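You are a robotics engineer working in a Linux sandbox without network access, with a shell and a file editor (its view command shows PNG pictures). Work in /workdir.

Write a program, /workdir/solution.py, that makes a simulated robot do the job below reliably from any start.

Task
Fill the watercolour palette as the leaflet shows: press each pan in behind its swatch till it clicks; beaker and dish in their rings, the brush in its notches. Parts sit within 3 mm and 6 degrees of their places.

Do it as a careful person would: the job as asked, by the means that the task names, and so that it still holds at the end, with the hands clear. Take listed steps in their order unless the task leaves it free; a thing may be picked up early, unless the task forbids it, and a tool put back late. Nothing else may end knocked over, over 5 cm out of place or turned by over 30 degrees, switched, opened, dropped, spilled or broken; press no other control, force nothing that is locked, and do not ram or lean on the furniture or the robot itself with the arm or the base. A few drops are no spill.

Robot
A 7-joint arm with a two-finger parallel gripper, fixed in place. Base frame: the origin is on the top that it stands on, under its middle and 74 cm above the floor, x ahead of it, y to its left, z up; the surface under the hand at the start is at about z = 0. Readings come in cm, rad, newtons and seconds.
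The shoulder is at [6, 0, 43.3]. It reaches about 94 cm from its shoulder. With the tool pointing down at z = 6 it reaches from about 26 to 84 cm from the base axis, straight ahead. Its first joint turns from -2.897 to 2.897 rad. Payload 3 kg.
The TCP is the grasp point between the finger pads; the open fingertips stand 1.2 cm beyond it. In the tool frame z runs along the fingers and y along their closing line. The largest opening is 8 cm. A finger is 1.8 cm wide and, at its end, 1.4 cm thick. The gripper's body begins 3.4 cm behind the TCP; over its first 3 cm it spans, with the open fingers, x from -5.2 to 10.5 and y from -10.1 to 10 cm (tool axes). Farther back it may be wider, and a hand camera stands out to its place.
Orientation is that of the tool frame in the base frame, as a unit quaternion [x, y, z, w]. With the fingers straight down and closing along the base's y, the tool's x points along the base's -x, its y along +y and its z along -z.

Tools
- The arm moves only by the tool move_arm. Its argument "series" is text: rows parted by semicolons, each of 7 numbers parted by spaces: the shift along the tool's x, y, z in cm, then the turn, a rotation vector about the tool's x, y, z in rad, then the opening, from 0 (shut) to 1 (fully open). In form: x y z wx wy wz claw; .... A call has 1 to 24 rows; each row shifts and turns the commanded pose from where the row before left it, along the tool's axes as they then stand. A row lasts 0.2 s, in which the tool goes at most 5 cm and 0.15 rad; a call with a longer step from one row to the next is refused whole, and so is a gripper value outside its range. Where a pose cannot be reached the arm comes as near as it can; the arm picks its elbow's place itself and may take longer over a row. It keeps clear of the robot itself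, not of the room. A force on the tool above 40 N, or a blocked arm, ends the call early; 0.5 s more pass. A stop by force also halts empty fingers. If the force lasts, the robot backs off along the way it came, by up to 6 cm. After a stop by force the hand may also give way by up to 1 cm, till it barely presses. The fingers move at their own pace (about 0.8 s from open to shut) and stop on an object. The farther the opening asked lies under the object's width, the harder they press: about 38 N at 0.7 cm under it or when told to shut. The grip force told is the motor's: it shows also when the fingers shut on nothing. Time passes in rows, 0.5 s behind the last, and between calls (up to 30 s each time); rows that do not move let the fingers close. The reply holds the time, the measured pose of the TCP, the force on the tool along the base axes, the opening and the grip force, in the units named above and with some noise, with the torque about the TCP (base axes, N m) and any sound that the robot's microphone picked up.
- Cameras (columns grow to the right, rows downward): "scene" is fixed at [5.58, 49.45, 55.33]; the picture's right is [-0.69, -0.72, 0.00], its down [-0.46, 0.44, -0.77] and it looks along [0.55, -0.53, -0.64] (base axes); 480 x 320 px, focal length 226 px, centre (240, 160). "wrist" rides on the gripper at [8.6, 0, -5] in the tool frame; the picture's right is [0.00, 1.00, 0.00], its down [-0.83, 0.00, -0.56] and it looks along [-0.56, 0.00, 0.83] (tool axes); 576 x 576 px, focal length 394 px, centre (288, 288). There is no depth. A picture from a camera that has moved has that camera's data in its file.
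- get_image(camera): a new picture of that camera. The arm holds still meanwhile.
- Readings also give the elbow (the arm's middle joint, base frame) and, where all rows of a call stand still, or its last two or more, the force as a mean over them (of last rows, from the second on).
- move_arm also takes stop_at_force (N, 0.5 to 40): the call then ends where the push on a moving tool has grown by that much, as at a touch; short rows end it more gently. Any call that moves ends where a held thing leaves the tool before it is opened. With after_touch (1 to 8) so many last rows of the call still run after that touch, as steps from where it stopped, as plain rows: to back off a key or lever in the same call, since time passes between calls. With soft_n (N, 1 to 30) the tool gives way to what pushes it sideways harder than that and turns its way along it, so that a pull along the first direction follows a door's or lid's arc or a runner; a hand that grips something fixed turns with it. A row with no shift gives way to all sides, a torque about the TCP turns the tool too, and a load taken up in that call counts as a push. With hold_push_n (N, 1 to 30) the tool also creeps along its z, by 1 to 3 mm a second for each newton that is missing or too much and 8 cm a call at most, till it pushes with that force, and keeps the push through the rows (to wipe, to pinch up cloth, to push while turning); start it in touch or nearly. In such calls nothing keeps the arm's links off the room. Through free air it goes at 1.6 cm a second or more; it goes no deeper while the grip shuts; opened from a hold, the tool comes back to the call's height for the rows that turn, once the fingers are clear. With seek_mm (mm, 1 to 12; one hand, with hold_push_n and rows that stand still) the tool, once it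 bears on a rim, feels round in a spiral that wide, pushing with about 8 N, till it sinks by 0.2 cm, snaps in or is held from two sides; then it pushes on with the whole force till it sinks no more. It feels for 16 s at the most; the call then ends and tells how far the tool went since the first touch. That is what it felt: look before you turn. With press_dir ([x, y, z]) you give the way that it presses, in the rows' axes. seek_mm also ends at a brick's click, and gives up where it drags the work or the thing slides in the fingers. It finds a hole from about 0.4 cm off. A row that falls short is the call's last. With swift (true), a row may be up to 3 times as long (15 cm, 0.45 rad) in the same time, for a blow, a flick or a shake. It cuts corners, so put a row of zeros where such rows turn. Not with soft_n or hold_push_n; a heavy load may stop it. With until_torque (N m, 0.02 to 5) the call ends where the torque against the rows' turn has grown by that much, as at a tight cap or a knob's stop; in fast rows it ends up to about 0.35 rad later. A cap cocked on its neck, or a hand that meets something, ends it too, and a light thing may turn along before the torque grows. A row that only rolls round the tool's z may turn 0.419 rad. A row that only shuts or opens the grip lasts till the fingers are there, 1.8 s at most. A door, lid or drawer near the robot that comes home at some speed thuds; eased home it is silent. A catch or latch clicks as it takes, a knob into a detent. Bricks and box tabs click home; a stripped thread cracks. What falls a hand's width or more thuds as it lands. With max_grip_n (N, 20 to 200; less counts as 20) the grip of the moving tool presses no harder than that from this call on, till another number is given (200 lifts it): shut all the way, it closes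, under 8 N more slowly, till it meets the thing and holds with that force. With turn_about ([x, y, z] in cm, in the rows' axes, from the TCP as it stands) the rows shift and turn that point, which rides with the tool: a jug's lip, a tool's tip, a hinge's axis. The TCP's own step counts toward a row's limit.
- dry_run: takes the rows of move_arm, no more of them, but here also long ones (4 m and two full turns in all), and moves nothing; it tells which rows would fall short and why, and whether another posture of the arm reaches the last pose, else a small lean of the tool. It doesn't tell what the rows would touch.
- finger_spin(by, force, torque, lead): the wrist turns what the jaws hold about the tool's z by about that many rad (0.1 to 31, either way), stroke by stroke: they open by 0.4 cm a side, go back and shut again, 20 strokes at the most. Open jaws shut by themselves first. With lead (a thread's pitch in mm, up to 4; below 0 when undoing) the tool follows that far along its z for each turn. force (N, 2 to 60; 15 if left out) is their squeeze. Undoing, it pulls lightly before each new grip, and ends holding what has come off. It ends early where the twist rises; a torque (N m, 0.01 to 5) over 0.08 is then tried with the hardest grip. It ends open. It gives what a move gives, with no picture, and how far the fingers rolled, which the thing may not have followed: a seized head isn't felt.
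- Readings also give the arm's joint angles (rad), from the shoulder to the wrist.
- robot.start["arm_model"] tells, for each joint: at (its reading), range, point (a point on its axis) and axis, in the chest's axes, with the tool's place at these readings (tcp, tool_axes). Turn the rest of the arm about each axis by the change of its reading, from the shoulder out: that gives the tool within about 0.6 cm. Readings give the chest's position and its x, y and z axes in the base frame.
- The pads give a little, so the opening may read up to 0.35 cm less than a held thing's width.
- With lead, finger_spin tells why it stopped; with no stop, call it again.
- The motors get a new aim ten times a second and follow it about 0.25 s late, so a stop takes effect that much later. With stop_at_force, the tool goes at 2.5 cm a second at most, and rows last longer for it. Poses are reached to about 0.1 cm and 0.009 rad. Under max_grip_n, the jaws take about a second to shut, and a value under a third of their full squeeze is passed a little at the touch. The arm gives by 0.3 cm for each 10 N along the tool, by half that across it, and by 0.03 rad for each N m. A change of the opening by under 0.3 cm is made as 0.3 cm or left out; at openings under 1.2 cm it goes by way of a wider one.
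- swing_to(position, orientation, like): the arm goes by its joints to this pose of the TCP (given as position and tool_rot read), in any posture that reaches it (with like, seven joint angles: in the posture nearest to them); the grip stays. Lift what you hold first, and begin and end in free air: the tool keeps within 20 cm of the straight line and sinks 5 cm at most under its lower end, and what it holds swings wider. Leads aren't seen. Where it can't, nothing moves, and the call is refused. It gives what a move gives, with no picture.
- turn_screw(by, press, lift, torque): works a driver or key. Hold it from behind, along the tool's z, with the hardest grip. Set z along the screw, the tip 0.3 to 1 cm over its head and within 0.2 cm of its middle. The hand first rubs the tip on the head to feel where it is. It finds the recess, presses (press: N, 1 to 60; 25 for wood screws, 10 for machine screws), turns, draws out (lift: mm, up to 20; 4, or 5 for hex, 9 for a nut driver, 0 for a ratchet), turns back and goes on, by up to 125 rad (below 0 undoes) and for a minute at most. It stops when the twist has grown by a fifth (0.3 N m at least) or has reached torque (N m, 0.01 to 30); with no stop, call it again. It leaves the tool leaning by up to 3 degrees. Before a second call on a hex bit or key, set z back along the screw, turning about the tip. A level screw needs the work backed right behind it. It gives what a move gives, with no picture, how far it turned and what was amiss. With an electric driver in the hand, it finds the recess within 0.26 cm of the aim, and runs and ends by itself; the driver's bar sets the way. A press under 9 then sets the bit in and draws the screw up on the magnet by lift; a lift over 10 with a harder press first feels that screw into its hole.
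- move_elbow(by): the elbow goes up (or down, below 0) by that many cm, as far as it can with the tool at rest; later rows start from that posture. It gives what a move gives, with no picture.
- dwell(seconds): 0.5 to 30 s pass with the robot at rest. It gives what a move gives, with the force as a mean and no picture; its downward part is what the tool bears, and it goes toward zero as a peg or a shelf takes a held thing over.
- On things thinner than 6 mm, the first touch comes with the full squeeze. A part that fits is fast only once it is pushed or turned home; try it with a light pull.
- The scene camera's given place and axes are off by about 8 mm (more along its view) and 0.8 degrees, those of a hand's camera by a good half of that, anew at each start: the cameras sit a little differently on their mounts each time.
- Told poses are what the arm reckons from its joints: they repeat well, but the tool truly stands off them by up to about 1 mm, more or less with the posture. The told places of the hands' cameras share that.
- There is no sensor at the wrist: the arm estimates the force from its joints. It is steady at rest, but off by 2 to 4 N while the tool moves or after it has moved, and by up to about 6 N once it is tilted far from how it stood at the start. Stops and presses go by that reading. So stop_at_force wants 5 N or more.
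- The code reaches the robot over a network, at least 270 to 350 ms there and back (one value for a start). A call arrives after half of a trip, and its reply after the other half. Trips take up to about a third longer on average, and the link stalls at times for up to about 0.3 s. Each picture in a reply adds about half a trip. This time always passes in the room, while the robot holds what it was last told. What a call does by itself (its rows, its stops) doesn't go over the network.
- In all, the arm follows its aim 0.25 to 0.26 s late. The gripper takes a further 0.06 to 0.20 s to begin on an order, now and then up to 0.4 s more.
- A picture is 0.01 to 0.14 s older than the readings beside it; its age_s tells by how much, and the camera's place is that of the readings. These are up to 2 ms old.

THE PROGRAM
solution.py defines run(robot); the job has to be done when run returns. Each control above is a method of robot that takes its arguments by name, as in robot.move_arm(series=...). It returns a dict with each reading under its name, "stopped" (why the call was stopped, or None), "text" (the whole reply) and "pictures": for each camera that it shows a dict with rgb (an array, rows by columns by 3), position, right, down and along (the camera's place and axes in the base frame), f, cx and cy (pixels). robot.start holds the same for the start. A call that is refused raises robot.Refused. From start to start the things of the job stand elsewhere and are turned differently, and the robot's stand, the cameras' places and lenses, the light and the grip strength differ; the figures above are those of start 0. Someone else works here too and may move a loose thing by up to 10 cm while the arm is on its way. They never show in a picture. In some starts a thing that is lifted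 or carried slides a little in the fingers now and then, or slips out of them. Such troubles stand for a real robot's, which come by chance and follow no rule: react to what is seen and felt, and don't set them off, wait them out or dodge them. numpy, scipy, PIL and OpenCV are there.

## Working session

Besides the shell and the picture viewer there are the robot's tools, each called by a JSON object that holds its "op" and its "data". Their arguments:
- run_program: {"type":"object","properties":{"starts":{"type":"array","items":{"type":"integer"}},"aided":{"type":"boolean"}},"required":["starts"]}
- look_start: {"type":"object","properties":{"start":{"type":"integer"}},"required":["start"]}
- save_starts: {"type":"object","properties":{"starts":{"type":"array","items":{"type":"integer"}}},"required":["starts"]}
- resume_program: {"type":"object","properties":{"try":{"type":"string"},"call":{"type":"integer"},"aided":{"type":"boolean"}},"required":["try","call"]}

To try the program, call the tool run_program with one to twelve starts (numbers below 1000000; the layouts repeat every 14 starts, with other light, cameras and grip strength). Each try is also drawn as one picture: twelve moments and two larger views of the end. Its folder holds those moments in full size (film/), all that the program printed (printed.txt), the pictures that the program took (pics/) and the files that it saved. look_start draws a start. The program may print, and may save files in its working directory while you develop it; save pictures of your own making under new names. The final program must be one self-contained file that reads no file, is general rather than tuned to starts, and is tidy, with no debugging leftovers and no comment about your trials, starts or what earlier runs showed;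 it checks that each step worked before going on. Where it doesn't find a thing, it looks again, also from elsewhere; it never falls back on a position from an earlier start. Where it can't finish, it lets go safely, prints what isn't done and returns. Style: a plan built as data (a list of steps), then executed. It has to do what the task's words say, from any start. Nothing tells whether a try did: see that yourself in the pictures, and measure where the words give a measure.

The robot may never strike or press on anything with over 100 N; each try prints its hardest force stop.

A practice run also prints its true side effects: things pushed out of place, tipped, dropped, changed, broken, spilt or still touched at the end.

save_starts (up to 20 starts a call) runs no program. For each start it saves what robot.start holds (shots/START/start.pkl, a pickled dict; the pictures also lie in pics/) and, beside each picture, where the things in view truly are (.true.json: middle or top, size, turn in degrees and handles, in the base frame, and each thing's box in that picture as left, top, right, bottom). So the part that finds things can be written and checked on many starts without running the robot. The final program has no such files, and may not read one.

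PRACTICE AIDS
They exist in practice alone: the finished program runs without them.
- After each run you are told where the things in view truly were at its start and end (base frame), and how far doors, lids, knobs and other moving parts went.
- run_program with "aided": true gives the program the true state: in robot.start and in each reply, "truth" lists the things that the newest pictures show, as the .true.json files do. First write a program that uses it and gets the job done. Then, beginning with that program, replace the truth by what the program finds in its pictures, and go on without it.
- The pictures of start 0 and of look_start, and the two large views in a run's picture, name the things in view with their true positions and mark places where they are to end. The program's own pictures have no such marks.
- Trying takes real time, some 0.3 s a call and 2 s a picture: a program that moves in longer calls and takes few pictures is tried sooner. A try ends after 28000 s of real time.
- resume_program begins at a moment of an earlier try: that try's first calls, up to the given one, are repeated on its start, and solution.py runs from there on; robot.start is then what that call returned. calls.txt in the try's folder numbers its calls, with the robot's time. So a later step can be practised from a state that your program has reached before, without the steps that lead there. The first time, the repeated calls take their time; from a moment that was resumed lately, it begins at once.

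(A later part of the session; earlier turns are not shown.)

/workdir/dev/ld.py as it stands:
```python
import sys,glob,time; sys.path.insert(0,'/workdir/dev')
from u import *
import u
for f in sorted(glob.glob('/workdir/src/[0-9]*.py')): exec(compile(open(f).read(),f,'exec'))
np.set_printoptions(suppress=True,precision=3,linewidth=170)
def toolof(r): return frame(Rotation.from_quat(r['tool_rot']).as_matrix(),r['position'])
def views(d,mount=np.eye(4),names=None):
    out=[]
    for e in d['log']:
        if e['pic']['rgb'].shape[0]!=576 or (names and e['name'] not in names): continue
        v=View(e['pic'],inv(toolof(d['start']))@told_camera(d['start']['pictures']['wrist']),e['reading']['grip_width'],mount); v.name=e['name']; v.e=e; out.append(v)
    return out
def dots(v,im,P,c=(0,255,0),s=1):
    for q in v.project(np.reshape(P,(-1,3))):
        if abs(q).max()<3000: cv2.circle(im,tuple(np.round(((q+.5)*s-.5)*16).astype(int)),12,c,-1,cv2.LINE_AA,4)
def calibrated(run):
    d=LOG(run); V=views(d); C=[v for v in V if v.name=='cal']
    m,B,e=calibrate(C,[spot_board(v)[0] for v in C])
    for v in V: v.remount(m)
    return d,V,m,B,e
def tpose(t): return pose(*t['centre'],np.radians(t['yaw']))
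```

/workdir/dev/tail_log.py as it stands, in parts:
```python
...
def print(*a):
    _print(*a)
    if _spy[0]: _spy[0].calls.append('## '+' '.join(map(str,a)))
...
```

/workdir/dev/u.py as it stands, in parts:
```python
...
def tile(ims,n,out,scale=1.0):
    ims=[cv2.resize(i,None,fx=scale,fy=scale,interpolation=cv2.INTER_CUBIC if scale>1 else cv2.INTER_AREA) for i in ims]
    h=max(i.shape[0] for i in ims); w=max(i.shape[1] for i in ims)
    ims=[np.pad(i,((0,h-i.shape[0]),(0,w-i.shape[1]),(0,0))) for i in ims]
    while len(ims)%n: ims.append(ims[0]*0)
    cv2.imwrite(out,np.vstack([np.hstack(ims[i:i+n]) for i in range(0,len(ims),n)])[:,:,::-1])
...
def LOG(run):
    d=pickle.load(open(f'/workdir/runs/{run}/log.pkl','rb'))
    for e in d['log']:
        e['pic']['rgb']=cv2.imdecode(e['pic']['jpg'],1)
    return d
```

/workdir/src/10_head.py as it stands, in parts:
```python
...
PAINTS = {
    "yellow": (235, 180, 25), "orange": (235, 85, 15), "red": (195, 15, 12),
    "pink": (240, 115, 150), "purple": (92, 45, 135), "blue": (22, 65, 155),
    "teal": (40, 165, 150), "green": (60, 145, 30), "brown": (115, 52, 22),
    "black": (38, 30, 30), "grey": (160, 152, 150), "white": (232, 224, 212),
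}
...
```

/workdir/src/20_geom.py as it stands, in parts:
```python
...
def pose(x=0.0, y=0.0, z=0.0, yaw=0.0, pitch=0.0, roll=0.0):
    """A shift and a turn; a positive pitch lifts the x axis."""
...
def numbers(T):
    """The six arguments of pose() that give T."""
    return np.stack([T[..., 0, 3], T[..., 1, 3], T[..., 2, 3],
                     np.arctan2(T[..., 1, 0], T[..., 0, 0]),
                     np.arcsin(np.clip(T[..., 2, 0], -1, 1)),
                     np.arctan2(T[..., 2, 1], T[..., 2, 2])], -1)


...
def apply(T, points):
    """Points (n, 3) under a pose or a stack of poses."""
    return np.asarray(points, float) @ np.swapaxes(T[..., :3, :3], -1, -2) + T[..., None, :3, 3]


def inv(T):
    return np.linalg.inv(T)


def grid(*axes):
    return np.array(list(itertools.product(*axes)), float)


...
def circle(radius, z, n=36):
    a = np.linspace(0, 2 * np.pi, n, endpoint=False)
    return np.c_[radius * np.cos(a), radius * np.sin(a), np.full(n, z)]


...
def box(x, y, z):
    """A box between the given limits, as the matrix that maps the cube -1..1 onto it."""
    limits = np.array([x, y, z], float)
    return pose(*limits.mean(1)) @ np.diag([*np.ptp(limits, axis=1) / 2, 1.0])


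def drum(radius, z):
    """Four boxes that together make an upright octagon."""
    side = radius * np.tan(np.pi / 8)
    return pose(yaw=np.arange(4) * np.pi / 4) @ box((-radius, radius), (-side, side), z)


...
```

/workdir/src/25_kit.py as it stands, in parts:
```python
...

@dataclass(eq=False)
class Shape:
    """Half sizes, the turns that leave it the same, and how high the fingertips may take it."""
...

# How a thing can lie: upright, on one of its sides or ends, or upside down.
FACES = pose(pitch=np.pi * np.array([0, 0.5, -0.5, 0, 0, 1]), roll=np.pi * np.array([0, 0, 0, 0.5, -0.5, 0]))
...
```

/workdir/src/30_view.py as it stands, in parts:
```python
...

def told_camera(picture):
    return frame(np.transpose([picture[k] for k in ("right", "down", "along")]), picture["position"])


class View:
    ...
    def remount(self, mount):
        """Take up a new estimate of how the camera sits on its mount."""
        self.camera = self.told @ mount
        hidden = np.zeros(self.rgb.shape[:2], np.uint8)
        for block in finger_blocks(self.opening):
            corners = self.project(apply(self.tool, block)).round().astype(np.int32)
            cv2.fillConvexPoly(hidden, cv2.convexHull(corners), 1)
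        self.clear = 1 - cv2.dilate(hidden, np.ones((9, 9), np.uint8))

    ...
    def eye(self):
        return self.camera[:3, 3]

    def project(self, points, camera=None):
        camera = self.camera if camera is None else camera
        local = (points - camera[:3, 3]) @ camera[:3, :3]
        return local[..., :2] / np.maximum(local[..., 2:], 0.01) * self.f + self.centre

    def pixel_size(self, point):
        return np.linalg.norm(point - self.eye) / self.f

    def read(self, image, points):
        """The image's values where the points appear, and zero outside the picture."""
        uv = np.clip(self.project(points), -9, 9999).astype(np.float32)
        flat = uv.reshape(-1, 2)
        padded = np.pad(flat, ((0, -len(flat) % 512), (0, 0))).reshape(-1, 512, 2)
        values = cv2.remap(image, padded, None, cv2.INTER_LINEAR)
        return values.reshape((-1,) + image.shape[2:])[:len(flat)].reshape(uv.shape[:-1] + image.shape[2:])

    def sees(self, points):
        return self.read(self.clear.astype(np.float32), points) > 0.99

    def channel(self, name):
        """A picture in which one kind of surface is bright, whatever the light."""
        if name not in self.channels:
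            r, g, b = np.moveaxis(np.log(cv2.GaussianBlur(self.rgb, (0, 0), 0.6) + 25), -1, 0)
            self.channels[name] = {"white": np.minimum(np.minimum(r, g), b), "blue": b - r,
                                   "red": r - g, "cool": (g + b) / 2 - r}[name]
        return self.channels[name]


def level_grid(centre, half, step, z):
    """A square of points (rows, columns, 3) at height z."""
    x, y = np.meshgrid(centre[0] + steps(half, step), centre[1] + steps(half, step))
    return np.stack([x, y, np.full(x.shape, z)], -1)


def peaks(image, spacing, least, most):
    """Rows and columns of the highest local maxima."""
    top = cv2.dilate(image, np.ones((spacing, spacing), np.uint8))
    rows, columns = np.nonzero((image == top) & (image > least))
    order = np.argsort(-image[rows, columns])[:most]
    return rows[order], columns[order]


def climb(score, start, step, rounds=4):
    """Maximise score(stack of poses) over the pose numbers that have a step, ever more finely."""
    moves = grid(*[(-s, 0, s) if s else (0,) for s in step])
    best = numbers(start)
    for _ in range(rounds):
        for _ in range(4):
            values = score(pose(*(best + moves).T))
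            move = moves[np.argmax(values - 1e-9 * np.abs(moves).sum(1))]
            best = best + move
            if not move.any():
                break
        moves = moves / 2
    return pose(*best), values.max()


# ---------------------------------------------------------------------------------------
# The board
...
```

View /workdir/tmp/a.png

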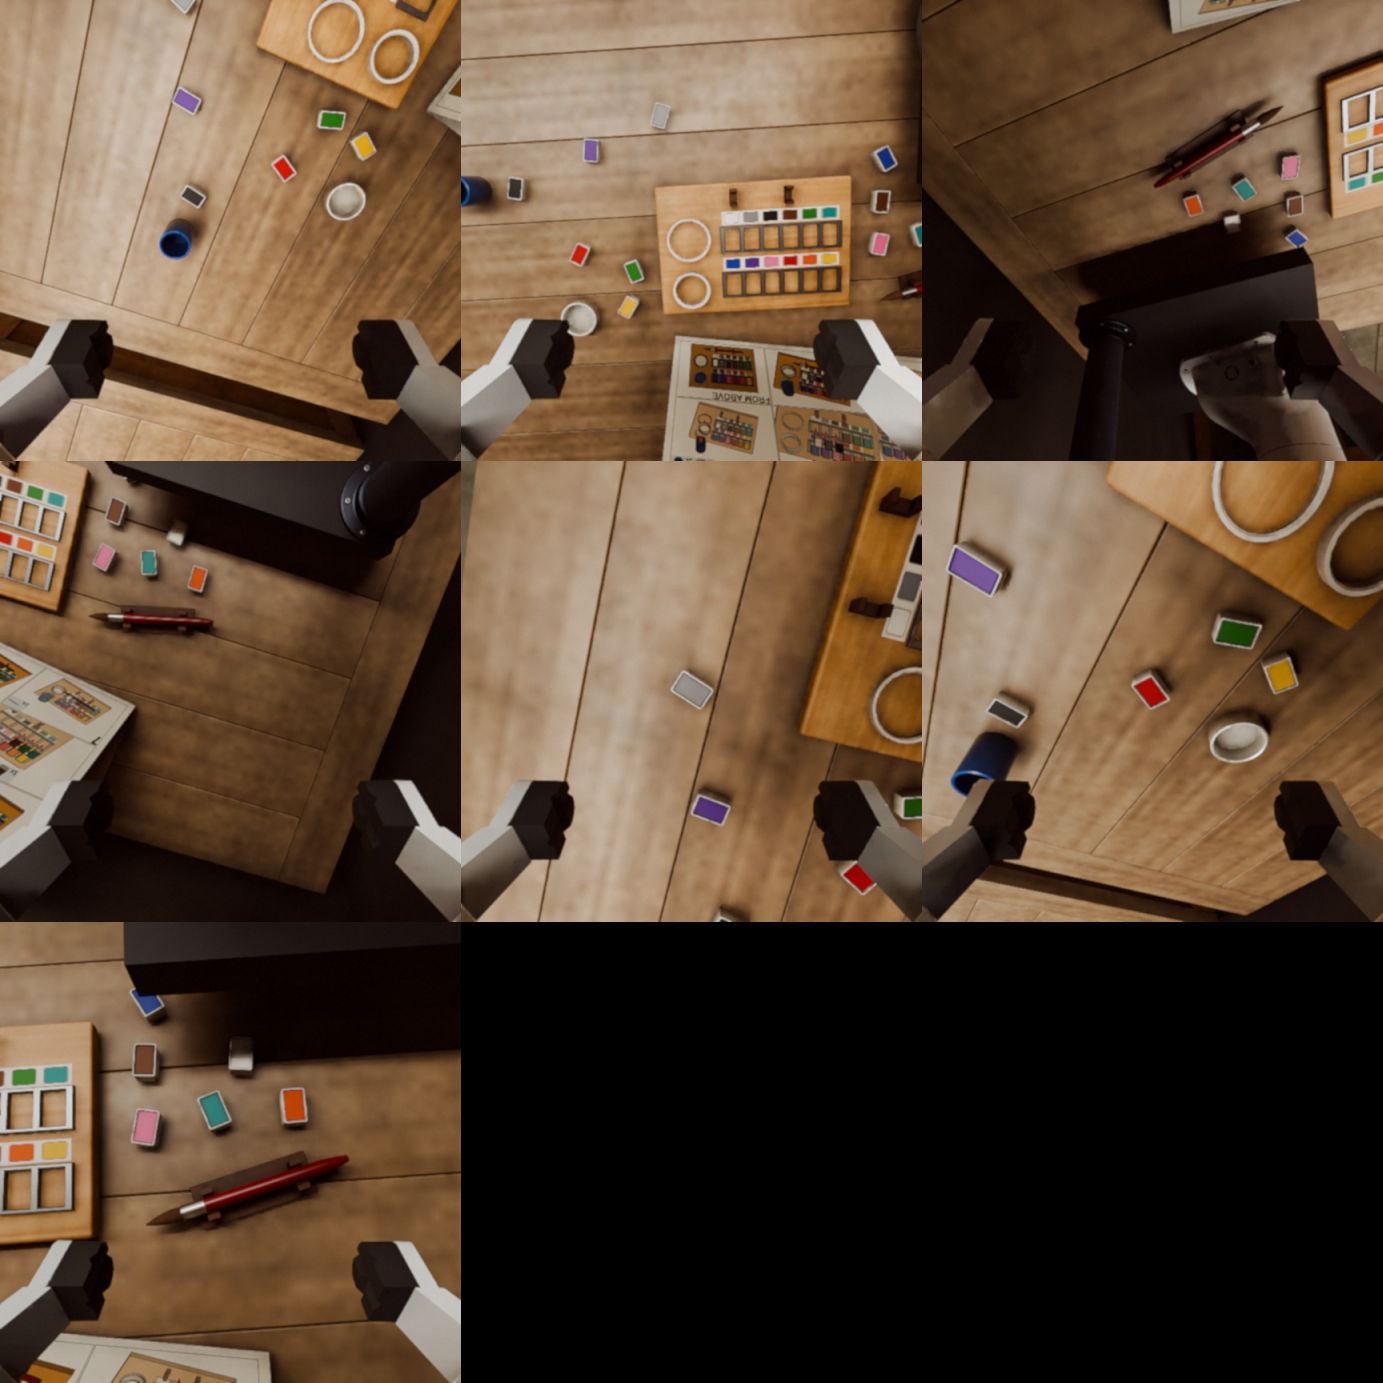

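```bash
cd /workdir && cat >> dev/ld.py <<'E'
RUNS=['010_start0','011_start11','012_start1','012_start2','012_start4','012_start5','012_start6','012_start7']
NAMES={**{f'{c} pan':f'{c} paint pan' for c in PAINTS},'beaker':'water beaker','dish':'porcelain dish','brush':'mop brush'}
def truth(v,name): return next((t for t in v.e['truth'] or [] if t['name']==NAMES.get(name,name)),None)
def crop(v,c,half,size,im=None):
    u=v.project(np.array([c],float))[0]; r=half/v.pixel_size(np.array(c,float)); s=size/(2*r)
    M=np.array([[s,0,size/2-s*u[0]],[0,s,size/2-s*u[1]]])
    return cv2.warpAffine((v.rgb if im is None else im).astype('u1'),M,(size,size),flags=cv2.INTER_CUBIC),M
def mark(im,M,uv,c=(0,255,0),r=14):
    for q in np.reshape(uv,(-1,2))@M[:,:2].T+M[:,2]:
        if abs(q).max()<3000: cv2.circle(im,tuple(np.round(q*16).astype(int)),r,c,-1,cv2.LINE_AA,4)
def label(im,t): cv2.putText(im,t,(2,11),0,.4,(0,0,0),3); cv2.putText(im,t,(2,11),0,.4,(255,255,255),1)
E
cat > dev/t2.py <<'E'
exec(open('dev/ld.py').read())
ims=[]
for run in ['010_start0','012_start5']:
  d=LOG(run); V=views(d,d['log'][-1]['mount'])
  for name,half in (('white pan',2.6),('beaker',4.2),('dish',4.2)):
    W=[v for v in V if v.e['current']==name and truth(v,name)]
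    for v in (W[0],W[2]): ims.append(crop(v,truth(v,name)['centre'],half,330)[0])
tile(ims,4,'tmp/a.png')
d=LOG('012_start6'); V=views(d,d['log'][-1]['mount'])
for i,v in enumerate(V):
    t=truth(v,'beaker')
    if t and t['tilt']>20: print(i,v.name,t)
E
python dev/t2.py; grep -B3 -A3 "left the tool" runs/012_start6/trace.txt runs/012_start7/trace.txt | cut -c1-230
```

```text
24 recover {'name': 'water beaker', 'centre': [64.1, 37.0, 2.2], 'size': [4.5, 4.5, 5.2], 'yaw': -28.0, 'tilt': 91, 'foot_top_z': [-0.3, 4.7]}
25 closeup {'name': 'water beaker', 'centre': [63.9, 37.1, 2.2], 'size': [4.5, 4.5, 5.2], 'yaw': -28.0, 'tilt': 91, 'foot_top_z': [-0.1, 4.5]}
32 measure_hold {'name': 'water beaker', 'centre': [63.9, 37.1, 2.2], 'size': [4.5, 4.5, 5.2], 'yaw': -28.0, 'tilt': 91, 'foot_top_z': [-0.1, 4.5]}
33 watch {'name': 'water beaker', 'centre': [63.9, 37.1, 2.2], 'size': [4.5, 4.5, 5.2], 'yaw': -28.0, 'tilt': 91, 'foot_top_z': [-0.1, 4.5]}
34 watch {'name': 'water beaker', 'centre': [63.9, 37.1, 2.2], 'size': [4.5, 4.5, 5.2], 'yaw': -28.0, 'tilt': 91, 'foot_top_z': [-0.1, 4.5]}
36 measure_hold {'name': 'water beaker', 'centre': [63.9, 37.1, 2.2], 'size': [4.5, 4.5, 5.2], 'yaw': -28.0, 'tilt': 91, 'foot_top_z': [-0.1, 4.5]}
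37 watch {'name': 'water beaker', 'centre': [63.9, 37.1, 2.2], 'size': [4.5, 4.5, 5.2], 'yaw': -28.0, 'tilt': 91, 'foot_top_z': [-0.1, 4.5]}
44 measure_hold {'name': 'water beaker', 'centre': [63.9, 37.1, 2.2], 'size': [4.5, 4.5, 5.2], 'yaw': -28.0, 'tilt': 91, 'foot_top_z': [-0.1, 4.5]}
45 watch {'name': 'water beaker', 'centre': [63.9, 37.1, 2.2], 'size': [4.5, 4.5, 5.2], 'yaw': -28.0, 'tilt': 91, 'foot_top_z': [-0.1, 4.5]}
49 watch {'name': 'water beaker', 'centre': [63.9, 37.1, 2.2], 'size': [4.5, 4.5, 5.2], 'yaw': -28.0, 'tilt': 91, 'foot_top_z': [-0.1, 4.5]}
50 watch {'name': 'water beaker', 'centre': [63.9, 37.1, 2.2], 'size': [4.5, 4.5, 5.2], 'yaw': -28.0, 'tilt': 91, 'foot_top_z': [-0.1, 4.5]}
51 watch {'name': 'water beaker', 'centre': [63.9, 37.1, 2.2], 'size': [4.5, 4.5, 5.2], 'yaw': -28.0, 'tilt': 91, 'foot_top_z': [-0.1, 4.5]}
52 measure_hold {'name': 'water beaker', 'centre': [63.9, 37.1, 2.2], 'size': [4.5, 4.5, 5.2], 'yaw': -28.0, 'tilt': 91, 'foot_top_z': [-0.1, 4.5]}
53 watch {'name': 'water beaker', 'centre': [63.9, 37.1, 2.2], 'size': [4.5, 4.5, 5.2], 'yaw': -28.0, 'tilt': 91, 'foot_top_z': [-0.1, 4.5]}
57 watch {'name': 'water beaker', 'centre': [63.9, 37.1, 2.2], 'size': [4.5, 4.5, 5.2], 'yaw': -28.0, 'tilt': 91, 'foot_top_z': [-0.1, 4.5]}
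64 measure_hold {'name': 'water beaker', 'centre': [63.9, 37.1, 2.2], 'size': [4.5, 4.5, 5.2], 'yaw': -28.0, 'tilt': 91, 'foot_top_z': [-0.1, 4.5]}
65 watch {'name': 'water beaker', 'centre': [63.9, 37.1, 2.2], 'size': [4.5, 4.5, 5.2], 'yaw': -28.0, 'tilt': 91, 'foot_top_z': [-0.1, 4.5]}
68 measure_hold {'name': 'water beaker', 'centre': [63.9, 37.1, 2.2], 'size': [4.5, 4.5, 5.2], 'yaw': -28.0, 'tilt': 91, 'foot_top_z': [-0.1, 4.5]}
69 watch {'name': 'water beaker', 'centre': [63.9, 37.1, 2.2], 'size': [4.5, 4.5, 5.2], 'yaw': -28.0, 'tilt': 91, 'foot_top_z': [-0.1, 4.5]}
74 watch {'name': 'water beaker', 'centre': [63.9, 37.1, 2.2], 'size': [4.5, 4.5, 5.2], 'yaw': -28.0, 'tilt': 91, 'foot_top_z': [-0.1, 4.5]}
75 watch {'name': 'water beaker', 'centre': [63.9, 37.1, 2.2], 'size': [4.5, 4.5, 5.2], 'yaw': -28.0, 'tilt': 91, 'foot_top_z': [-0.1, 4.5]}
76 measure_hold {'name': 'water beaker', 'centre': [55.0, 36.0, 8.7], 'size': [4.5, 4.5, 5.2], 'yaw': 58.0, 'tilt': 90, 'foot_top_z': [6.4, 11.0]}
77 watch {'name': 'water beaker', 'centre': [55.2, 35.4, 4.6], 'size': [4.5, 4.5, 5.2], 'yaw': 58.0, 'tilt': 71, 'foot_top_z': [1.7, 7.6]}
80 measure_hold {'name': 'water beaker', 'centre': [55.2, 35.4, 4.6], 'size': [4.5, 4.5, 5.2], 'yaw': 58.0, 'tilt': 71, 'foot_top_z': [1.7, 7.6]}
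81 watch {'name': 'water beaker', 'centre': [55.2, 35.4, 4.6], 'size': [4.5, 4.5, 5.2], 'yaw': 58.0, 'tilt': 71, 'foot_top_z': [1.7, 7.6]}
84 measure_hold {'name': 'water beaker', 'centre': [55.2, 35.4, 4.6], 'size': [4.5, 4.5, 5.2], 'yaw': 58.0, 'tilt': 71, 'foot_top_z': [1.7, 7.6]}
85 watch {'name': 'water beaker', 'centre': [55.2, 35.4, 4.6], 'size': [4.5, 4.5, 5.2], 'yaw': 58.0, 'tilt': 71, 'foot_top_z': [1.7, 7.6]}
runs/012_start6/trace.txt-75 122s move_ slide<take<make_room p=[69.63, 39.73, 6.71] F=[-0.4, 1.2, 0.7] w=5.72 g=0.1 q3=0.00 
runs/012_start6/trace.txt-76 124s move_ slide<take<make_room p=[69.64, 39.71, 3.87] F=[0.2, 1.2, 1.6] w=5.72 g=0.0 q3=0.00 
runs/012_start6/trace.txt-77 126s move_ slide<grip<take p=[69.64, 39.71, 3.86] F=[0.1, 1.2, 1.6] w=4.47 g=26.1 q3=0.00 
runs/012_start6/trace.txt:78 128s move_ slide<take<make_room p=[69.62, 39.67, 9.87] F=[-0.1, 0.7, 1.6] w=2.65 g=0.1 q3=0.00 stopped in row 4: the held thing left the tool; the commanded pose is now the measured one
runs/012_start6/trace.txt-## red pan: it is not in the fingers
runs/012_start6/trace.txt-79 129s move_ slide<recover<step p=[69.62, 39.67, 11.97] F=[0.5, 0.6, 1.4] w=4.55 g=0.0 q3=0.00 
runs/012_start6/trace.txt-80 picture 24 recover<step<step
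--
runs/012_start7/trace.txt-248 342s move_ slide<take<step p=[10.42, 37.59, 2.97] F=[2.5, 0.1, 0.1] w=4.42 g=0.1 q3=0.02 
runs/012_start7/trace.txt-249 343s move_ slide<take<step p=[10.4, 37.58, 1.85] F=[0.1, 1.4, -0.3] w=4.42 g=0.0 q3=0.02 
runs/012_start7/trace.txt-250 345s move_ slide<grip<take p=[10.4, 37.58, 1.86] F=[-0.1, 1.6, -0.1] w=3.12 g=31.1 q3=0.02 
runs/012_start7/trace.txt:251 346s move_ slide<take<step p=[10.41, 37.57, 7.85] F=[1.0, 2.3, 0.8] w=0.0 g=21.6 q3=0.01 stopped in row 4: the held thing left the tool; the commanded pose is now the measured one
runs/012_start7/trace.txt-## grey pan: it is not in the fingers
runs/012_start7/trace.txt-252 348s move_ slide<recover<step p=[10.36, 37.56, 12.01] F=[0.2, 1.2, 0.4] w=4.54 g=0.1 q3=0.01 
runs/012_start7/trace.txt-253 picture 58 recover<step<step
```

View /workdir/tmp/a.png

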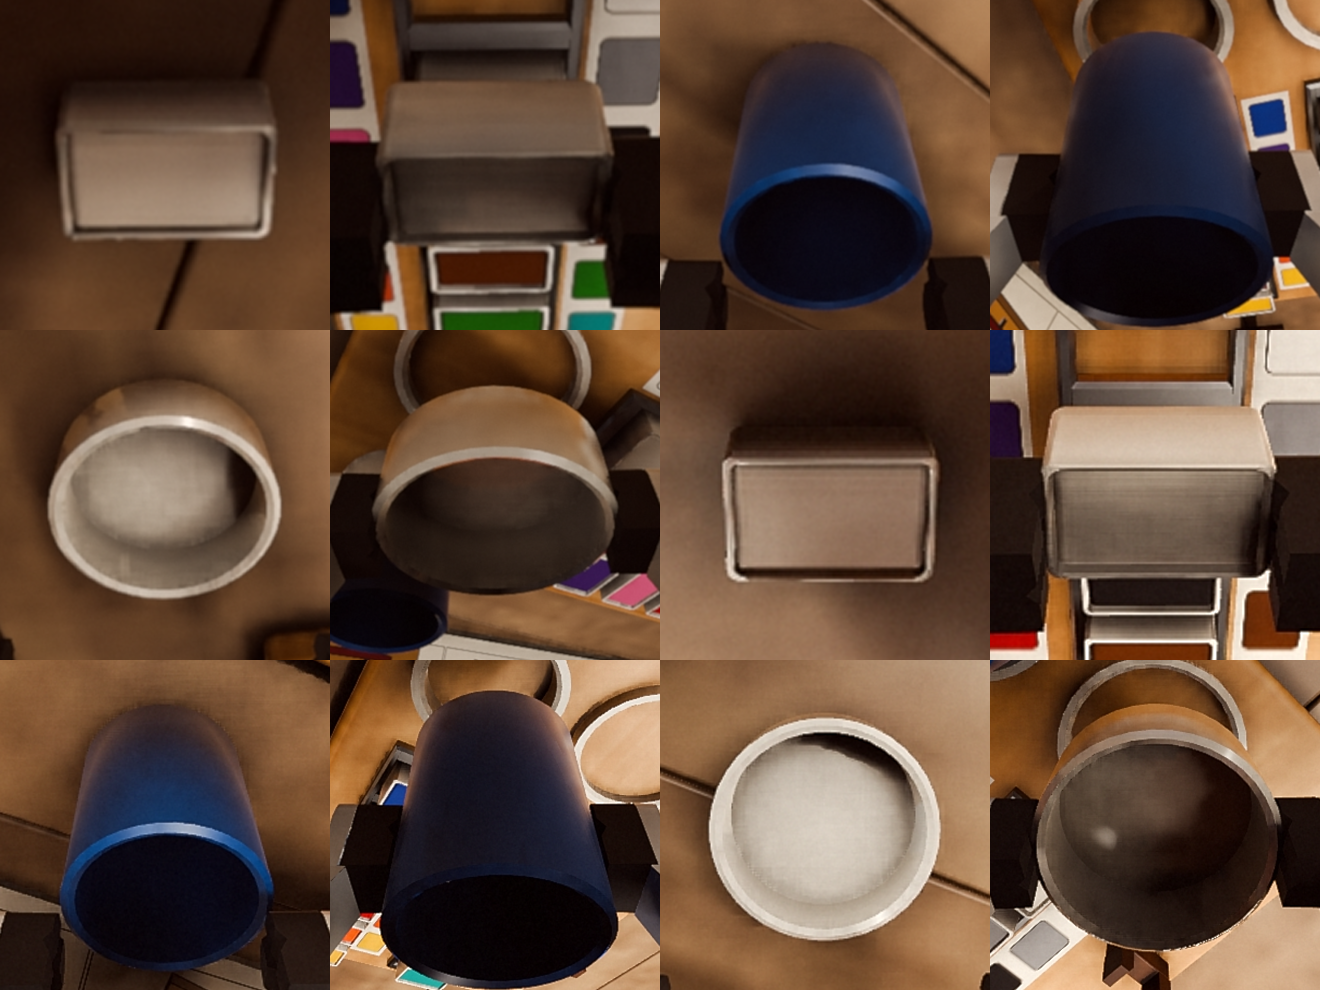

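```bash
cd /workdir && cat > dev/t2.py <<'E'
exec(open('dev/ld.py').read())
def field(v,c=0.02):
    L=np.log(cv2.GaussianBlur(v.rgb,(0,0),0.7)+15)
    L=L@np.float32(np.eye(3)*2-1/3*1.0)
    gx,gy=(cv2.Sobel(L,-1,a,1-a,ksize=3)/8 for a in (1,0))
    A,B=(gx*gx-gy*gy).mean(-1),(2*gx*gy).mean(-1)
    g=np.sqrt(np.hypot(A,B))+1e-6
    m=g/(cv2.dilate(g,np.ones((5,5),'u1'))*.8+c)
    return g,m
ims=[]
for run,ks in (('012_start2',(9,11,14)),('012_start4',(9,10,13))):
  d=LOG(run); V=views(d,d['log'][-1]['mount'])
  for k in ks: ims.append(V[k].rgb.astype('u1'))
  for k in ks: ims.append(np.dstack([np.clip(field(V[k],.04)[1]*220,0,255).astype('u1')]*3))
tile(ims,3,'tmp/a.png',0.8)
E
python dev/t2.py
```

```text
(no output)
```

View /workdir/tmp/a.png

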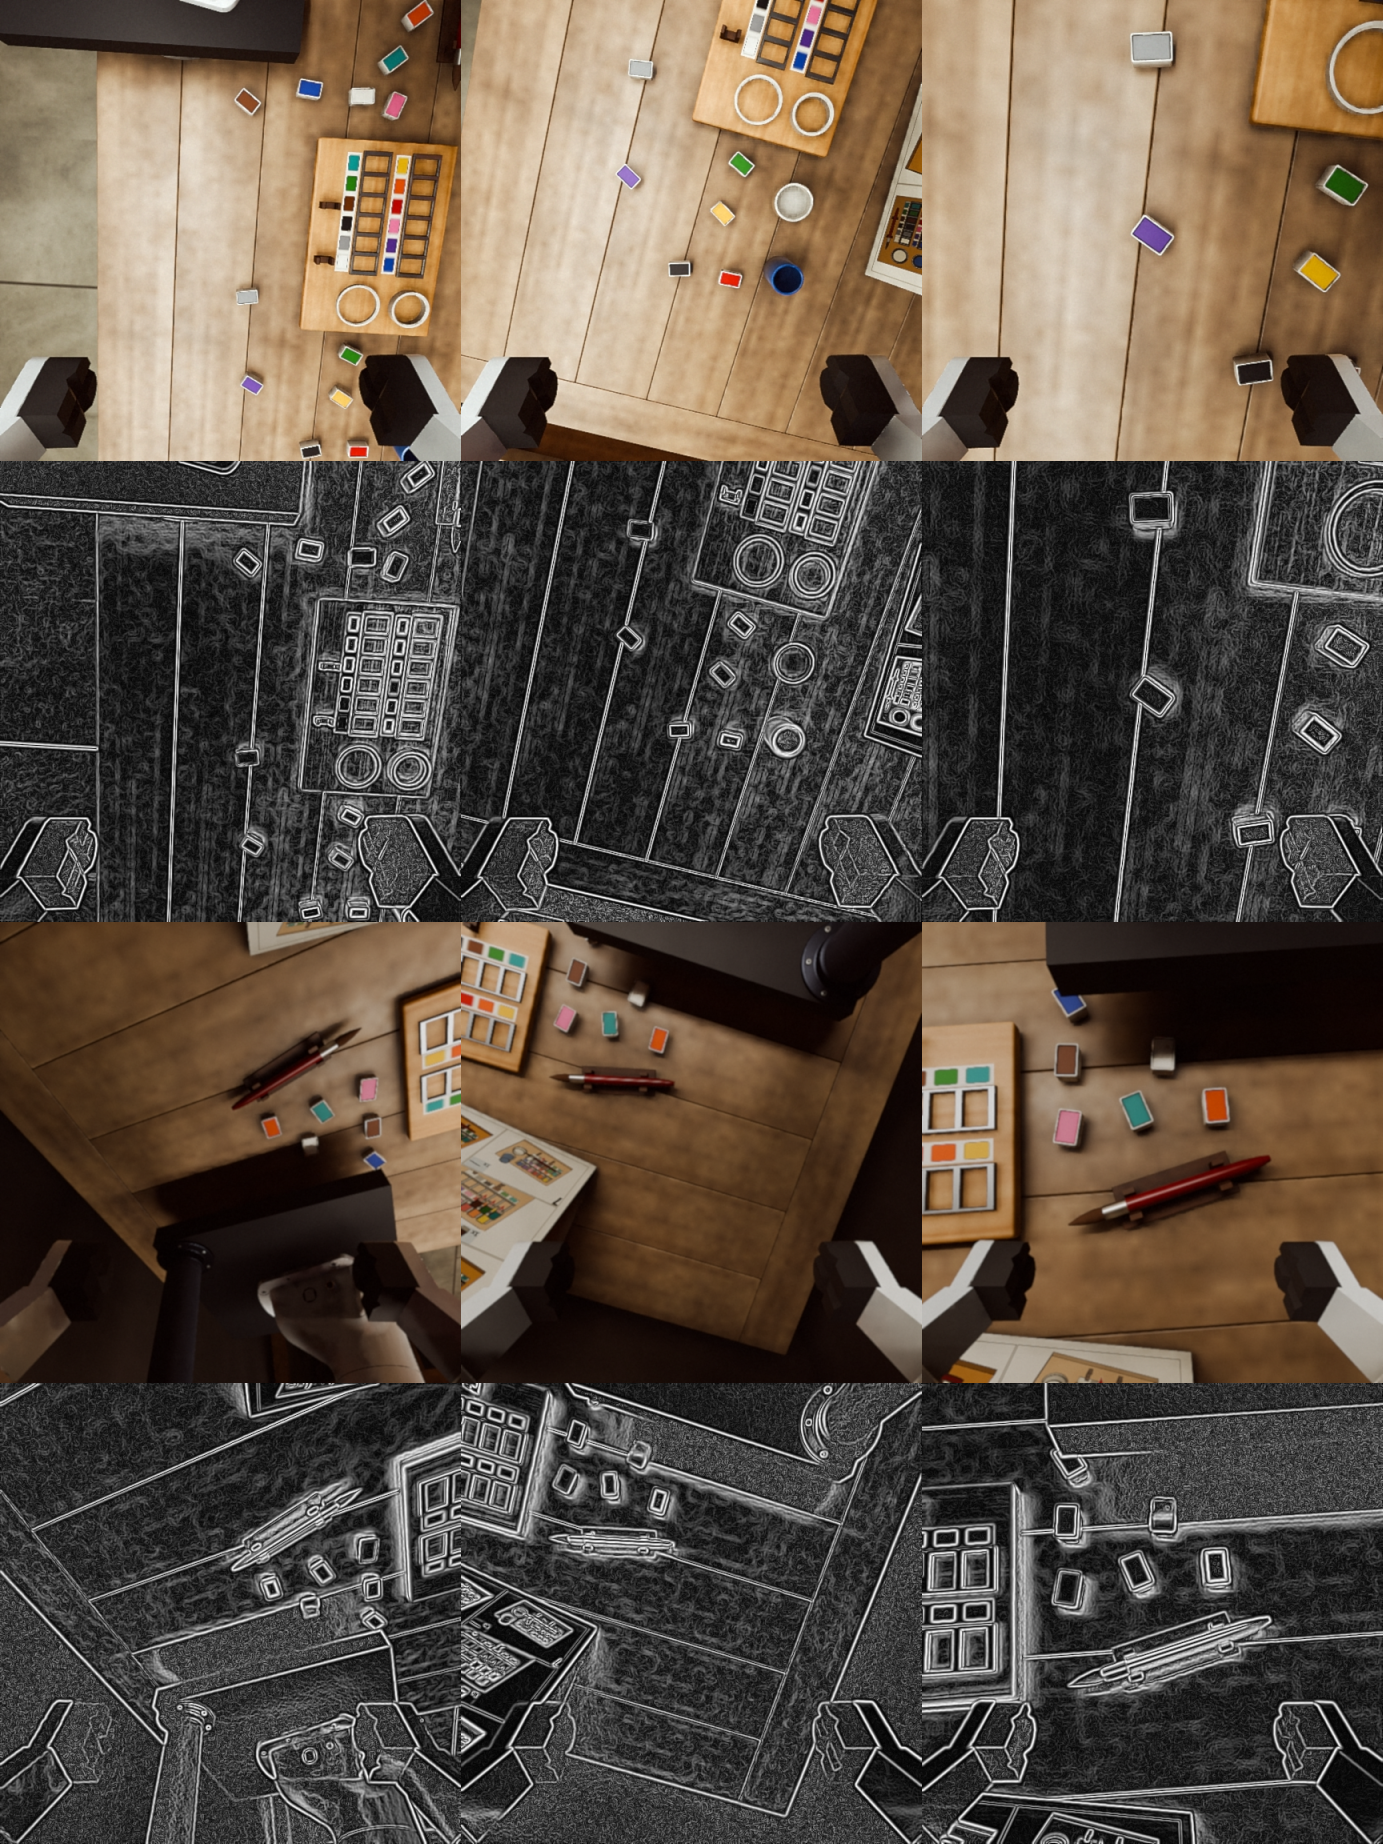

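```bash
cd /workdir && python - <<'E'
import re
s=open('src/20_geom.py').read()
s=s.replace('''def grid(*axes):''','''def unit(vectors):
    return vectors / (np.linalg.norm(vectors, axis=-1, keepdims=True) + 1e-12)


def grid(*axes):''')
open('src/20_geom.py','w').write(s)
s=open('src/25_kit.py').read()
a=s.index('@dataclass(eq=False)\nclass Shape'); b=s.index('# How a thing can lie')
s=s[:a]+'''def wireframe(section, profile, creases, spacing):
    """Points on the edges of a body with the cross-section section(r, z) at each r and z of a profile.

    A point comes with the direction of its edge and the normals of the two faces that meet there.
    A crease shows wherever one of them is turned to the eye, any other edge only in the outline.
    """
    rings = np.array([section(r, z) for r, z in profile])
    ahead = np.roll(rings, -1, 1)
    normals = unit(np.cross((ahead - rings)[:-1] + (ahead - rings)[1:], np.diff(rings + ahead, axis=0)))
    lines = [(rings[k, i], ahead[k, i], normals[k - 1, i], normals[k, i], True)
             for k in creases for i in range(rings.shape[1])]
    lines += [(rings[k, i], rings[k + 1, i], normals[k, i - 1], normals[k, i], False)
              for k, i in np.ndindex(normals.shape[:2]) if normals[k, i - 1] @ normals[k, i] < 0.999]
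    points = [(a + share * (b - a), unit(b - a), *faces)
              for a, b, *faces in lines
              for share in np.linspace(0, 1, 2 * int(np.linalg.norm(b - a) / spacing) + 3)[1::2]]
    return [np.array(column) for column in zip(*points)]


def vessel_wires(section, radius, foot, half_height, wall, spacing):
    h = half_height
    return wireframe(section, ((0, -h), (foot, -h), (radius, h), (radius - wall, h), (0, h)), (1, 2, 3), spacing)


def pan_section(r, z):
    return np.array([(r, -r - 0.55, z), (r, r + 0.55, z), (-r, r + 0.55, z), (-r, -r - 0.55, z)])


def brush_section(r, x):
    return circle(r, x, 12)[:, (2, 0, 1)]


@dataclass(eq=False)
class Shape:
    """Half sizes, the turns that leave it the same, how high the fingertips may take it, and its edges."""
    half: tuple
    turns: np.ndarray
    heights: tuple
    wires: list
    round: bool = False

    @property
    def solid(self):
        x, y, z = self.half
        return drum(x, (-z, z)) if self.round else box((-x, x), (-y, y), (-z, z))[None]


ANY_TURN = pose(yaw=np.radians(np.arange(0, 360, 15)))
BRUSH_PROFILE = ((0, -9.1), (0.3, -9.1), (0.6, -3), (0.55, 3.9), (0.5, 6.0), (0.5, 7.0), (0.03, 9.1), (0, 9.1))
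PAN = Shape((1.05, 1.6, 0.7), pose(yaw=[0, np.pi]), (0.62, 0.27),
            vessel_wires(pan_section, 1.05, 1.05, 0.7, 0.15, 0.45))
BEAKER = Shape((2.25, 2.25, 2.6), ANY_TURN, (2.6, 0.6), vessel_wires(circle, 2.25, 2.0, 2.6, 0.25, 0.7), round=True)
DISH = Shape((2.75, 2.75, 1.0), ANY_TURN, (0.72, 0.3), vessel_wires(circle, 2.75, 2.5, 1.0, 0.25, 0.7), round=True)
BRUSH = Shape((9.1, 0.6, 0.6), pose(yaw=[0]), (-0.2, 0.2), wireframe(brush_section, BRUSH_PROFILE, (1, 3, 4), 0.8))

'''+s[b:]
open('src/25_kit.py','w').write(s)
s=open('src/30_view.py').read()
s=s.replace('''        return self.channels[name]

''','''        return self.channels[name]

    def edges(self, blur):
        """Edge strength, evened out between light and shade, as a vector at twice the edge's angle."""
        if blur not in self.channels:
            if blur:
                self.channels[blur] = cv2.GaussianBlur(self.edges(0), (0, 0), blur)
            else:
                colours = np.log(cv2.GaussianBlur(self.rgb, (0, 0), 0.7) + 15) @ np.float32(2 * np.eye(3) - 1 / 3)
                gx, gy = (cv2.Sobel(colours, -1, order, 1 - order) / 8 for order in (1, 0))
                field = np.dstack([(gy * gy - gx * gx).mean(-1), -2 * (gx * gy).mean(-1)])
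                slope = np.linalg.norm(field, axis=2, keepdims=True) ** 0.5 + 1e-6
                self.channels[0] = field / slope / (cv2.dilate(slope, np.ones((5, 5), np.uint8))[..., None] + 0.04)
        return self.channels[blur]

    def overlay(self, wires, poses, slack):
        """For each pose, how many points of a wireframe lie on edges, give or take slack, and how many show."""
        points, directions, left, right, crease = wires
        local = np.float32(inv(self.camera) @ poses)
        eyes = -(local[:, None, :3, 3] @ local[:, :3, :3])[:, 0]
        left, right = (eyes @ normals.T > (points * normals).sum(1) for normals in (left, right))
        k, i = np.nonzero((left ^ right) | left & crease)
        at = (np.float32(points) @ np.swapaxes(local[:, :3, :3], 1, 2) + local[:, None, :3, 3])[k, i]
        along = (np.float32(directions) @ np.swapaxes(local[:, :3, :3], 1, 2))[k, i]
        dx, dy = (along[:, :2] * at[:, 2:] - at[:, :2] * along[:, 2:]).T
        uv = at[:, :2] / np.maximum(at[:, 2:], 0.01) * self.f + self.centre
        blur = slack * self.f / np.median(np.linalg.norm(eyes, axis=1))
        a, b = sample(self.edges(slack and 2 ** round(np.log2(blur))), uv).T
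        shown = sample(self.clear, uv)
        on_edge = shown * (a * (dx * dx - dy * dy) + 2 * b * dx * dy) / (dx * dx + dy * dy + 1e-9)
        return np.array([np.bincount(k, weights, len(poses)) for weights in (on_edge, shown)])

''',1)
a=s.index('        uv = np.clip(self.project(points)'); b=s.index('    def sees')
s=s[:a]+'''        return sample(image, self.project(points))

'''+s[b:]
s=s.replace('''def told_camera(''','''def sample(image, pixels):
    """The image's values at the pixels, and zero outside it."""
    flat = np.clip(pixels, -9, 9999).astype(np.float32).reshape(-1, 2)
    padded = np.pad(flat, ((0, 1024 - len(flat) % 1024), (0, 0))).reshape(-1, 1024, 2)
    values = cv2.remap(image, padded, None, cv2.INTER_LINEAR).reshape((-1,) + image.shape[2:])
    return values[:len(flat)].reshape(pixels.shape[:-1] + image.shape[2:])


def told_camera(''')
s=s.replace('''        """The image's values where the points appear, and zero outside the picture."""\n''','')
s=s.replace("self.clear = 1 - cv2.dilate(hidden, np.ones((9, 9), np.uint8))","self.clear = np.float32(1 - cv2.dilate(hidden, np.ones((9, 9), np.uint8)))")
s=s.replace("self.read(self.clear.astype(np.float32), points)","self.read(self.clear, points)")
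open('src/30_view.py','w').write(s)
E
cat >> dev/ld.py <<'E'
def shapeof(n): return PAN if 'pan' in n else {'beaker':BEAKER,'dish':DISH,'brush':BRUSH}[n]
def wirepx(v,shape,T):
    p,d,l,r,c=shape.wires; e=apply(inv(T),[v.eye])[0]; l,r=(((e-p)*n).sum(1)>0 for n in(l,r))
    return v.project(apply(T,p[(l^r)|l&c]))
def shown(v,shape,T,half,size,text='',c=(0,255,0)):
    im,M=crop(v,T[:3,3],half,size); mark(im,M,wirepx(v,shape,T),c); label(im,text); return im
E
cat > dev/t2.py <<'E'
exec(open('dev/ld.py').read())
print([len(s.wires[0]) for s in (PAN,BEAKER,DISH,BRUSH)])
ims=[]
d=LOG('012_start5'); V=views(d,d['log'][-1]['mount'])
for name,half in (('red pan',2.6),('beaker',4.2),('dish',4.2)):
    W=[v for v in V if v.e['current']==name and truth(v,name)]
    for v in (W[1],W[2]):
        sh=shapeof(name); T=tpose(truth(v,name))
        def sc(P,slack=0): a,b=v.overlay(sh.wires,P,slack); return a/(b+3)
        T2,s=climb(sc,T,(.05,.05,.05,0 if sh.round else .02,0,0))
        print(name,(numbers(T2)-numbers(T)),s)
        ims.append(shown(v,sh,T2,half,400))
tile(ims,3,'tmp/a.png')
ims=[]
for run in ('012_start5','010_start0','012_start2'):
  d=LOG(run); V=views(d,d['log'][-1]['mount'])
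  v=[v for v in V if v.name=='closeup' and truth(v,'brush')]
  v=min(v,key=lambda v:np.linalg.norm(v.project(np.array([truth(v,'brush')['centre']]))-288)); T=tpose(truth(v,'brush'))
  x,y=np.meshgrid(np.arange(-10,10,1/60),np.arange(-2.2,2.2,1/60)); im=np.clip(v.read(v.rgb,apply(T,np.c_[x.ravel(),y.ravel(),0*x.ravel()]).reshape(x.shape+(3,)))*1.4,0,255).astype('u1')
  for r,xx in BRUSH_PROFILE:
    for s in(-1,1): cv2.circle(im,(int((xx+10)*60),int((2.2+s*r)*60)),2,(0,255,0),-1)
  for xx in range(21): cv2.line(im,(xx*60,0),(xx*60,10),(255,255,255))
  ims.append(im)
tile(ims,1,'tmp/b.png')
E
python dev/t2.py
```

```text
[92, 396, 216, 336]
red pan [-0.019 -0.025 -0.012  0.018  0.     0.   ] 0.44445115033591137
red pan [-0.038 -0.05  -0.013  0.027  0.     0.   ] 0.47501248350170633
beaker [ 0.075 -0.087 -0.094  0.     0.     0.   ] 0.523998344370297
beaker [ 0.     0.038 -0.069  0.     0.     0.   ] 0.4040658674424603
dish [-0.075 -0.05   0.031  0.     0.     0.   ] 0.40220423270185085
dish [ 0.012  0.025 -0.15   0.     0.     0.   ] 0.4064354046370632
```

View /workdir/tmp/a.png

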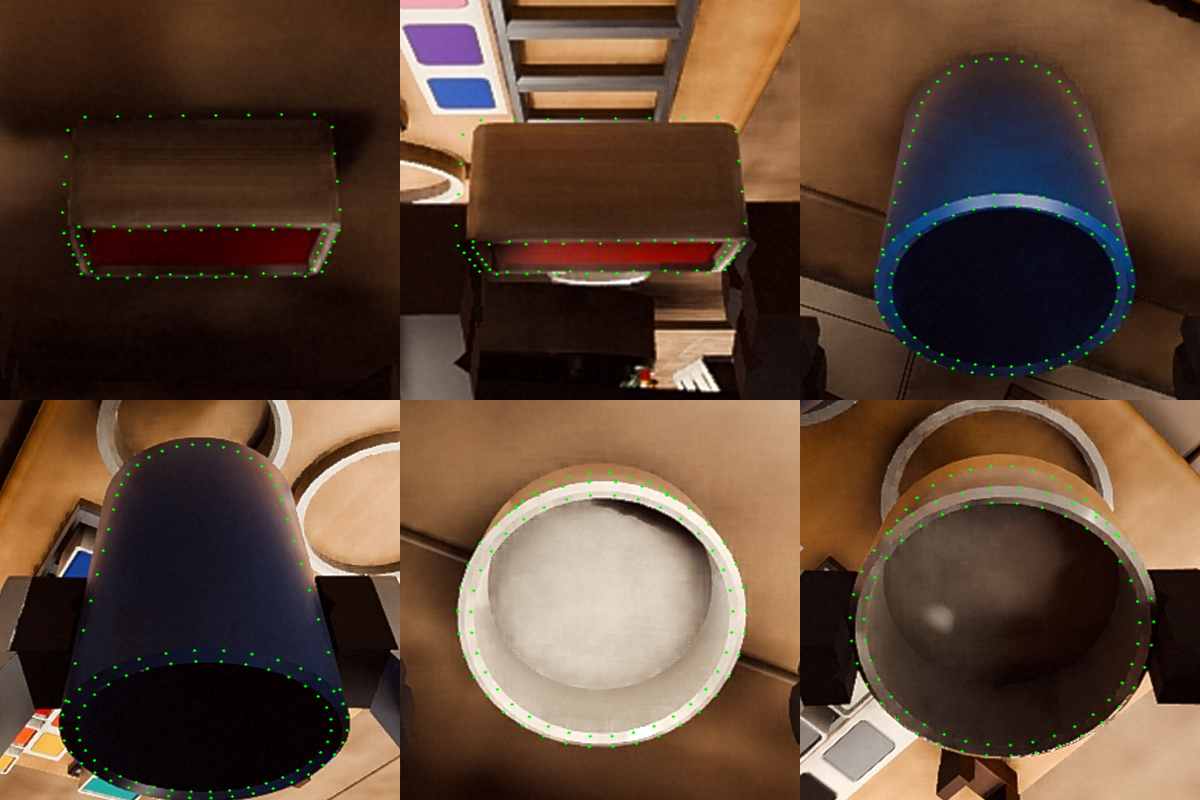

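View /workdir/tmp/b.png

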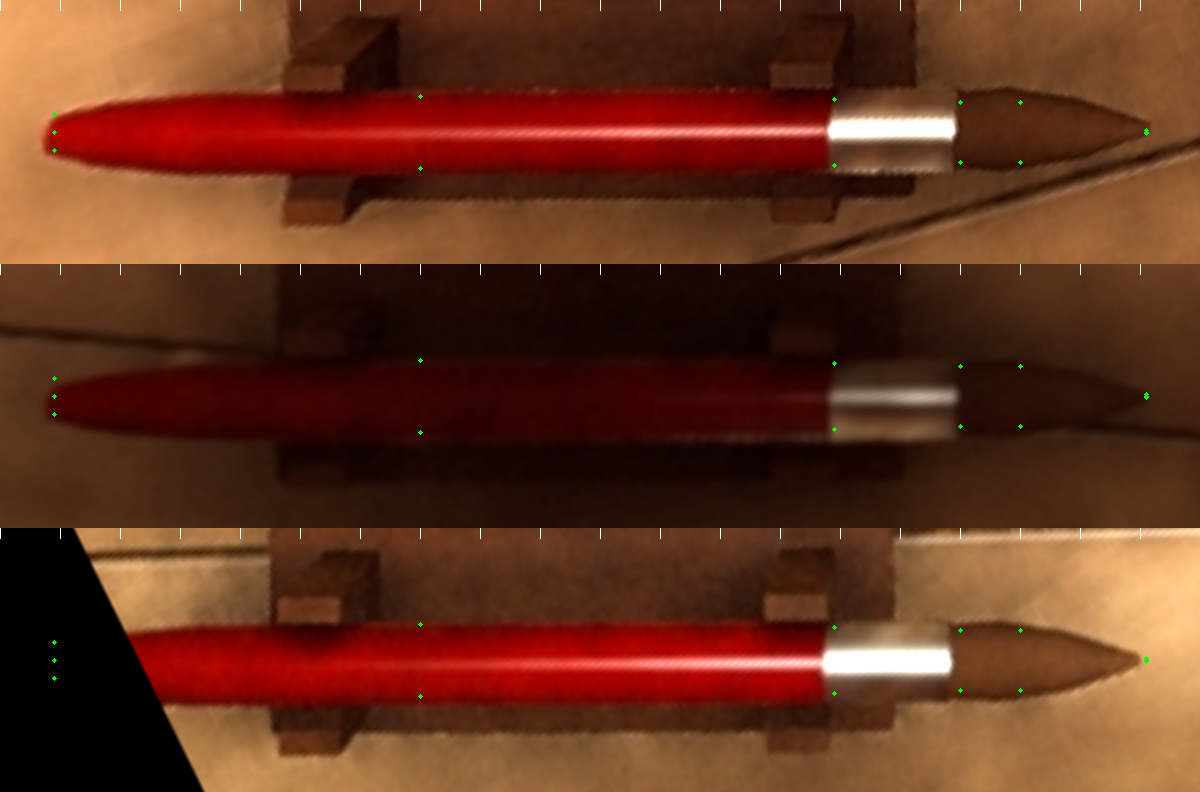

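```bash
cd /workdir && cat > dev/t2.py <<'E'
exec(open('dev/ld.py').read())
S={'pan':[],'beaker':[],'dish':[]}
for run in RUNS:
    d=LOG(run); V=views(d,d['log'][-1]['mount'])
    for name in ('orange pan','blue pan','green pan','beaker','dish'):
        W=[v for v in V if v.e['current']==name and truth(v,name) and truth(v,name)['tilt']==0][:3]
        for v in W: v.edges(0); S[name.split()[-1]].append((v,tpose(truth(v,name))))
def total(kind,w,prt=False):
    out=[];E=[]
    for v,T in S[kind]:
        def sc(P): a,b=v.overlay(w,P,0); return a/(b+3)
        T2,s=climb(sc,T,(.04,.04,.04,.02 if kind=='pan' else 0,0,0),3); out.append(s); E.append((T2-T)[:3,3])
    if prt: print('err mean',np.mean(E,0),'sd',np.std(E,0))
    return np.mean(out)
for kind,p in (('pan',[1.05,1.05,.7,.15,.55]),('beaker',[2.25,2.15,2.6,.25]),('dish',[2.75,2.7,1.,.25])):
    def mk(p): return vessel_wires((lambda r,z: np.array([(r,-r-p[4],z),(r,r+p[4],z),(-r,r+p[4],z),(-r,-r-p[4],z)])) if kind=='pan' else circle,*p[:4],.45 if kind=='pan' else .7)
    best=total(kind,mk(p),1)
    for st in (.04,.04,.02):
        for i in range(len(p)):
            for s in(-st,st):
                q=list(p); q[i]+=s; t=total(kind,mk(q))
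                if t>best: best,p=t,q; break
    print(kind,np.round(p,3),best); total(kind,mk(p),1)
E
time python dev/t2.py
```

```text
err mean [ 0.03  -0.002 -0.016] sd [0.072 0.089 0.093]
pan [1.03 1.01 0.66 0.15 0.55] 0.5510680305169386
err mean [-0.009 -0.043  0.073] sd [0.094 0.116 0.143]
err mean [ 0.026 -0.03  -0.05 ] sd [0.057 0.107 0.079]
beaker [2.21 2.21 2.5  0.31] 0.611713856272812
err mean [-0.045 -0.038  0.172] sd [0.121 0.134 0.047]
err mean [-0.001 -0.038  0.011] sd [0.098 0.085 0.058]
dish [2.75 2.68 0.96 0.33] 0.5699259295011739
err mean [-0.018 -0.049  0.11 ] sd [0.084 0.109 0.063]
real	0m19.100s
user	0m18.009s
sys	0m1.284s
```

```bash
cd /workdir && python - <<'E'
s=open('dev/t2.py').read()
s=s.replace("(.04,.04,.04,.02 if","(.04,.04,.04*prt,.02 if").replace("(.04,.04,.02):","(.04,.02,.02,.02):")
open('dev/t2.py','w').write(s)
E
time python dev/t2.py
```

```text
err mean [ 0.03  -0.002 -0.016] sd [0.072 0.089 0.093]
pan [1.05 1.01 0.66 0.17 0.55] 0.5108284856658801
err mean [-0.002 -0.026  0.06 ] sd [0.076 0.105 0.119]
err mean [ 0.026 -0.03  -0.05 ] sd [0.057 0.107 0.079]
beaker [2.23 2.21 2.58 0.29] 0.5588325619666884
err mean [-0.001 -0.014  0.017] sd [0.068 0.112 0.05 ]
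err mean [-0.001 -0.038  0.011] sd [0.098 0.085 0.058]
dish [2.77 2.7  0.98 0.33] 0.5403848828571578
err mean [ 0.003 -0.037  0.036] sd [0.087 0.083 0.043]
real	0m14.524s
user	0m13.417s
sys	0m1.300s
```

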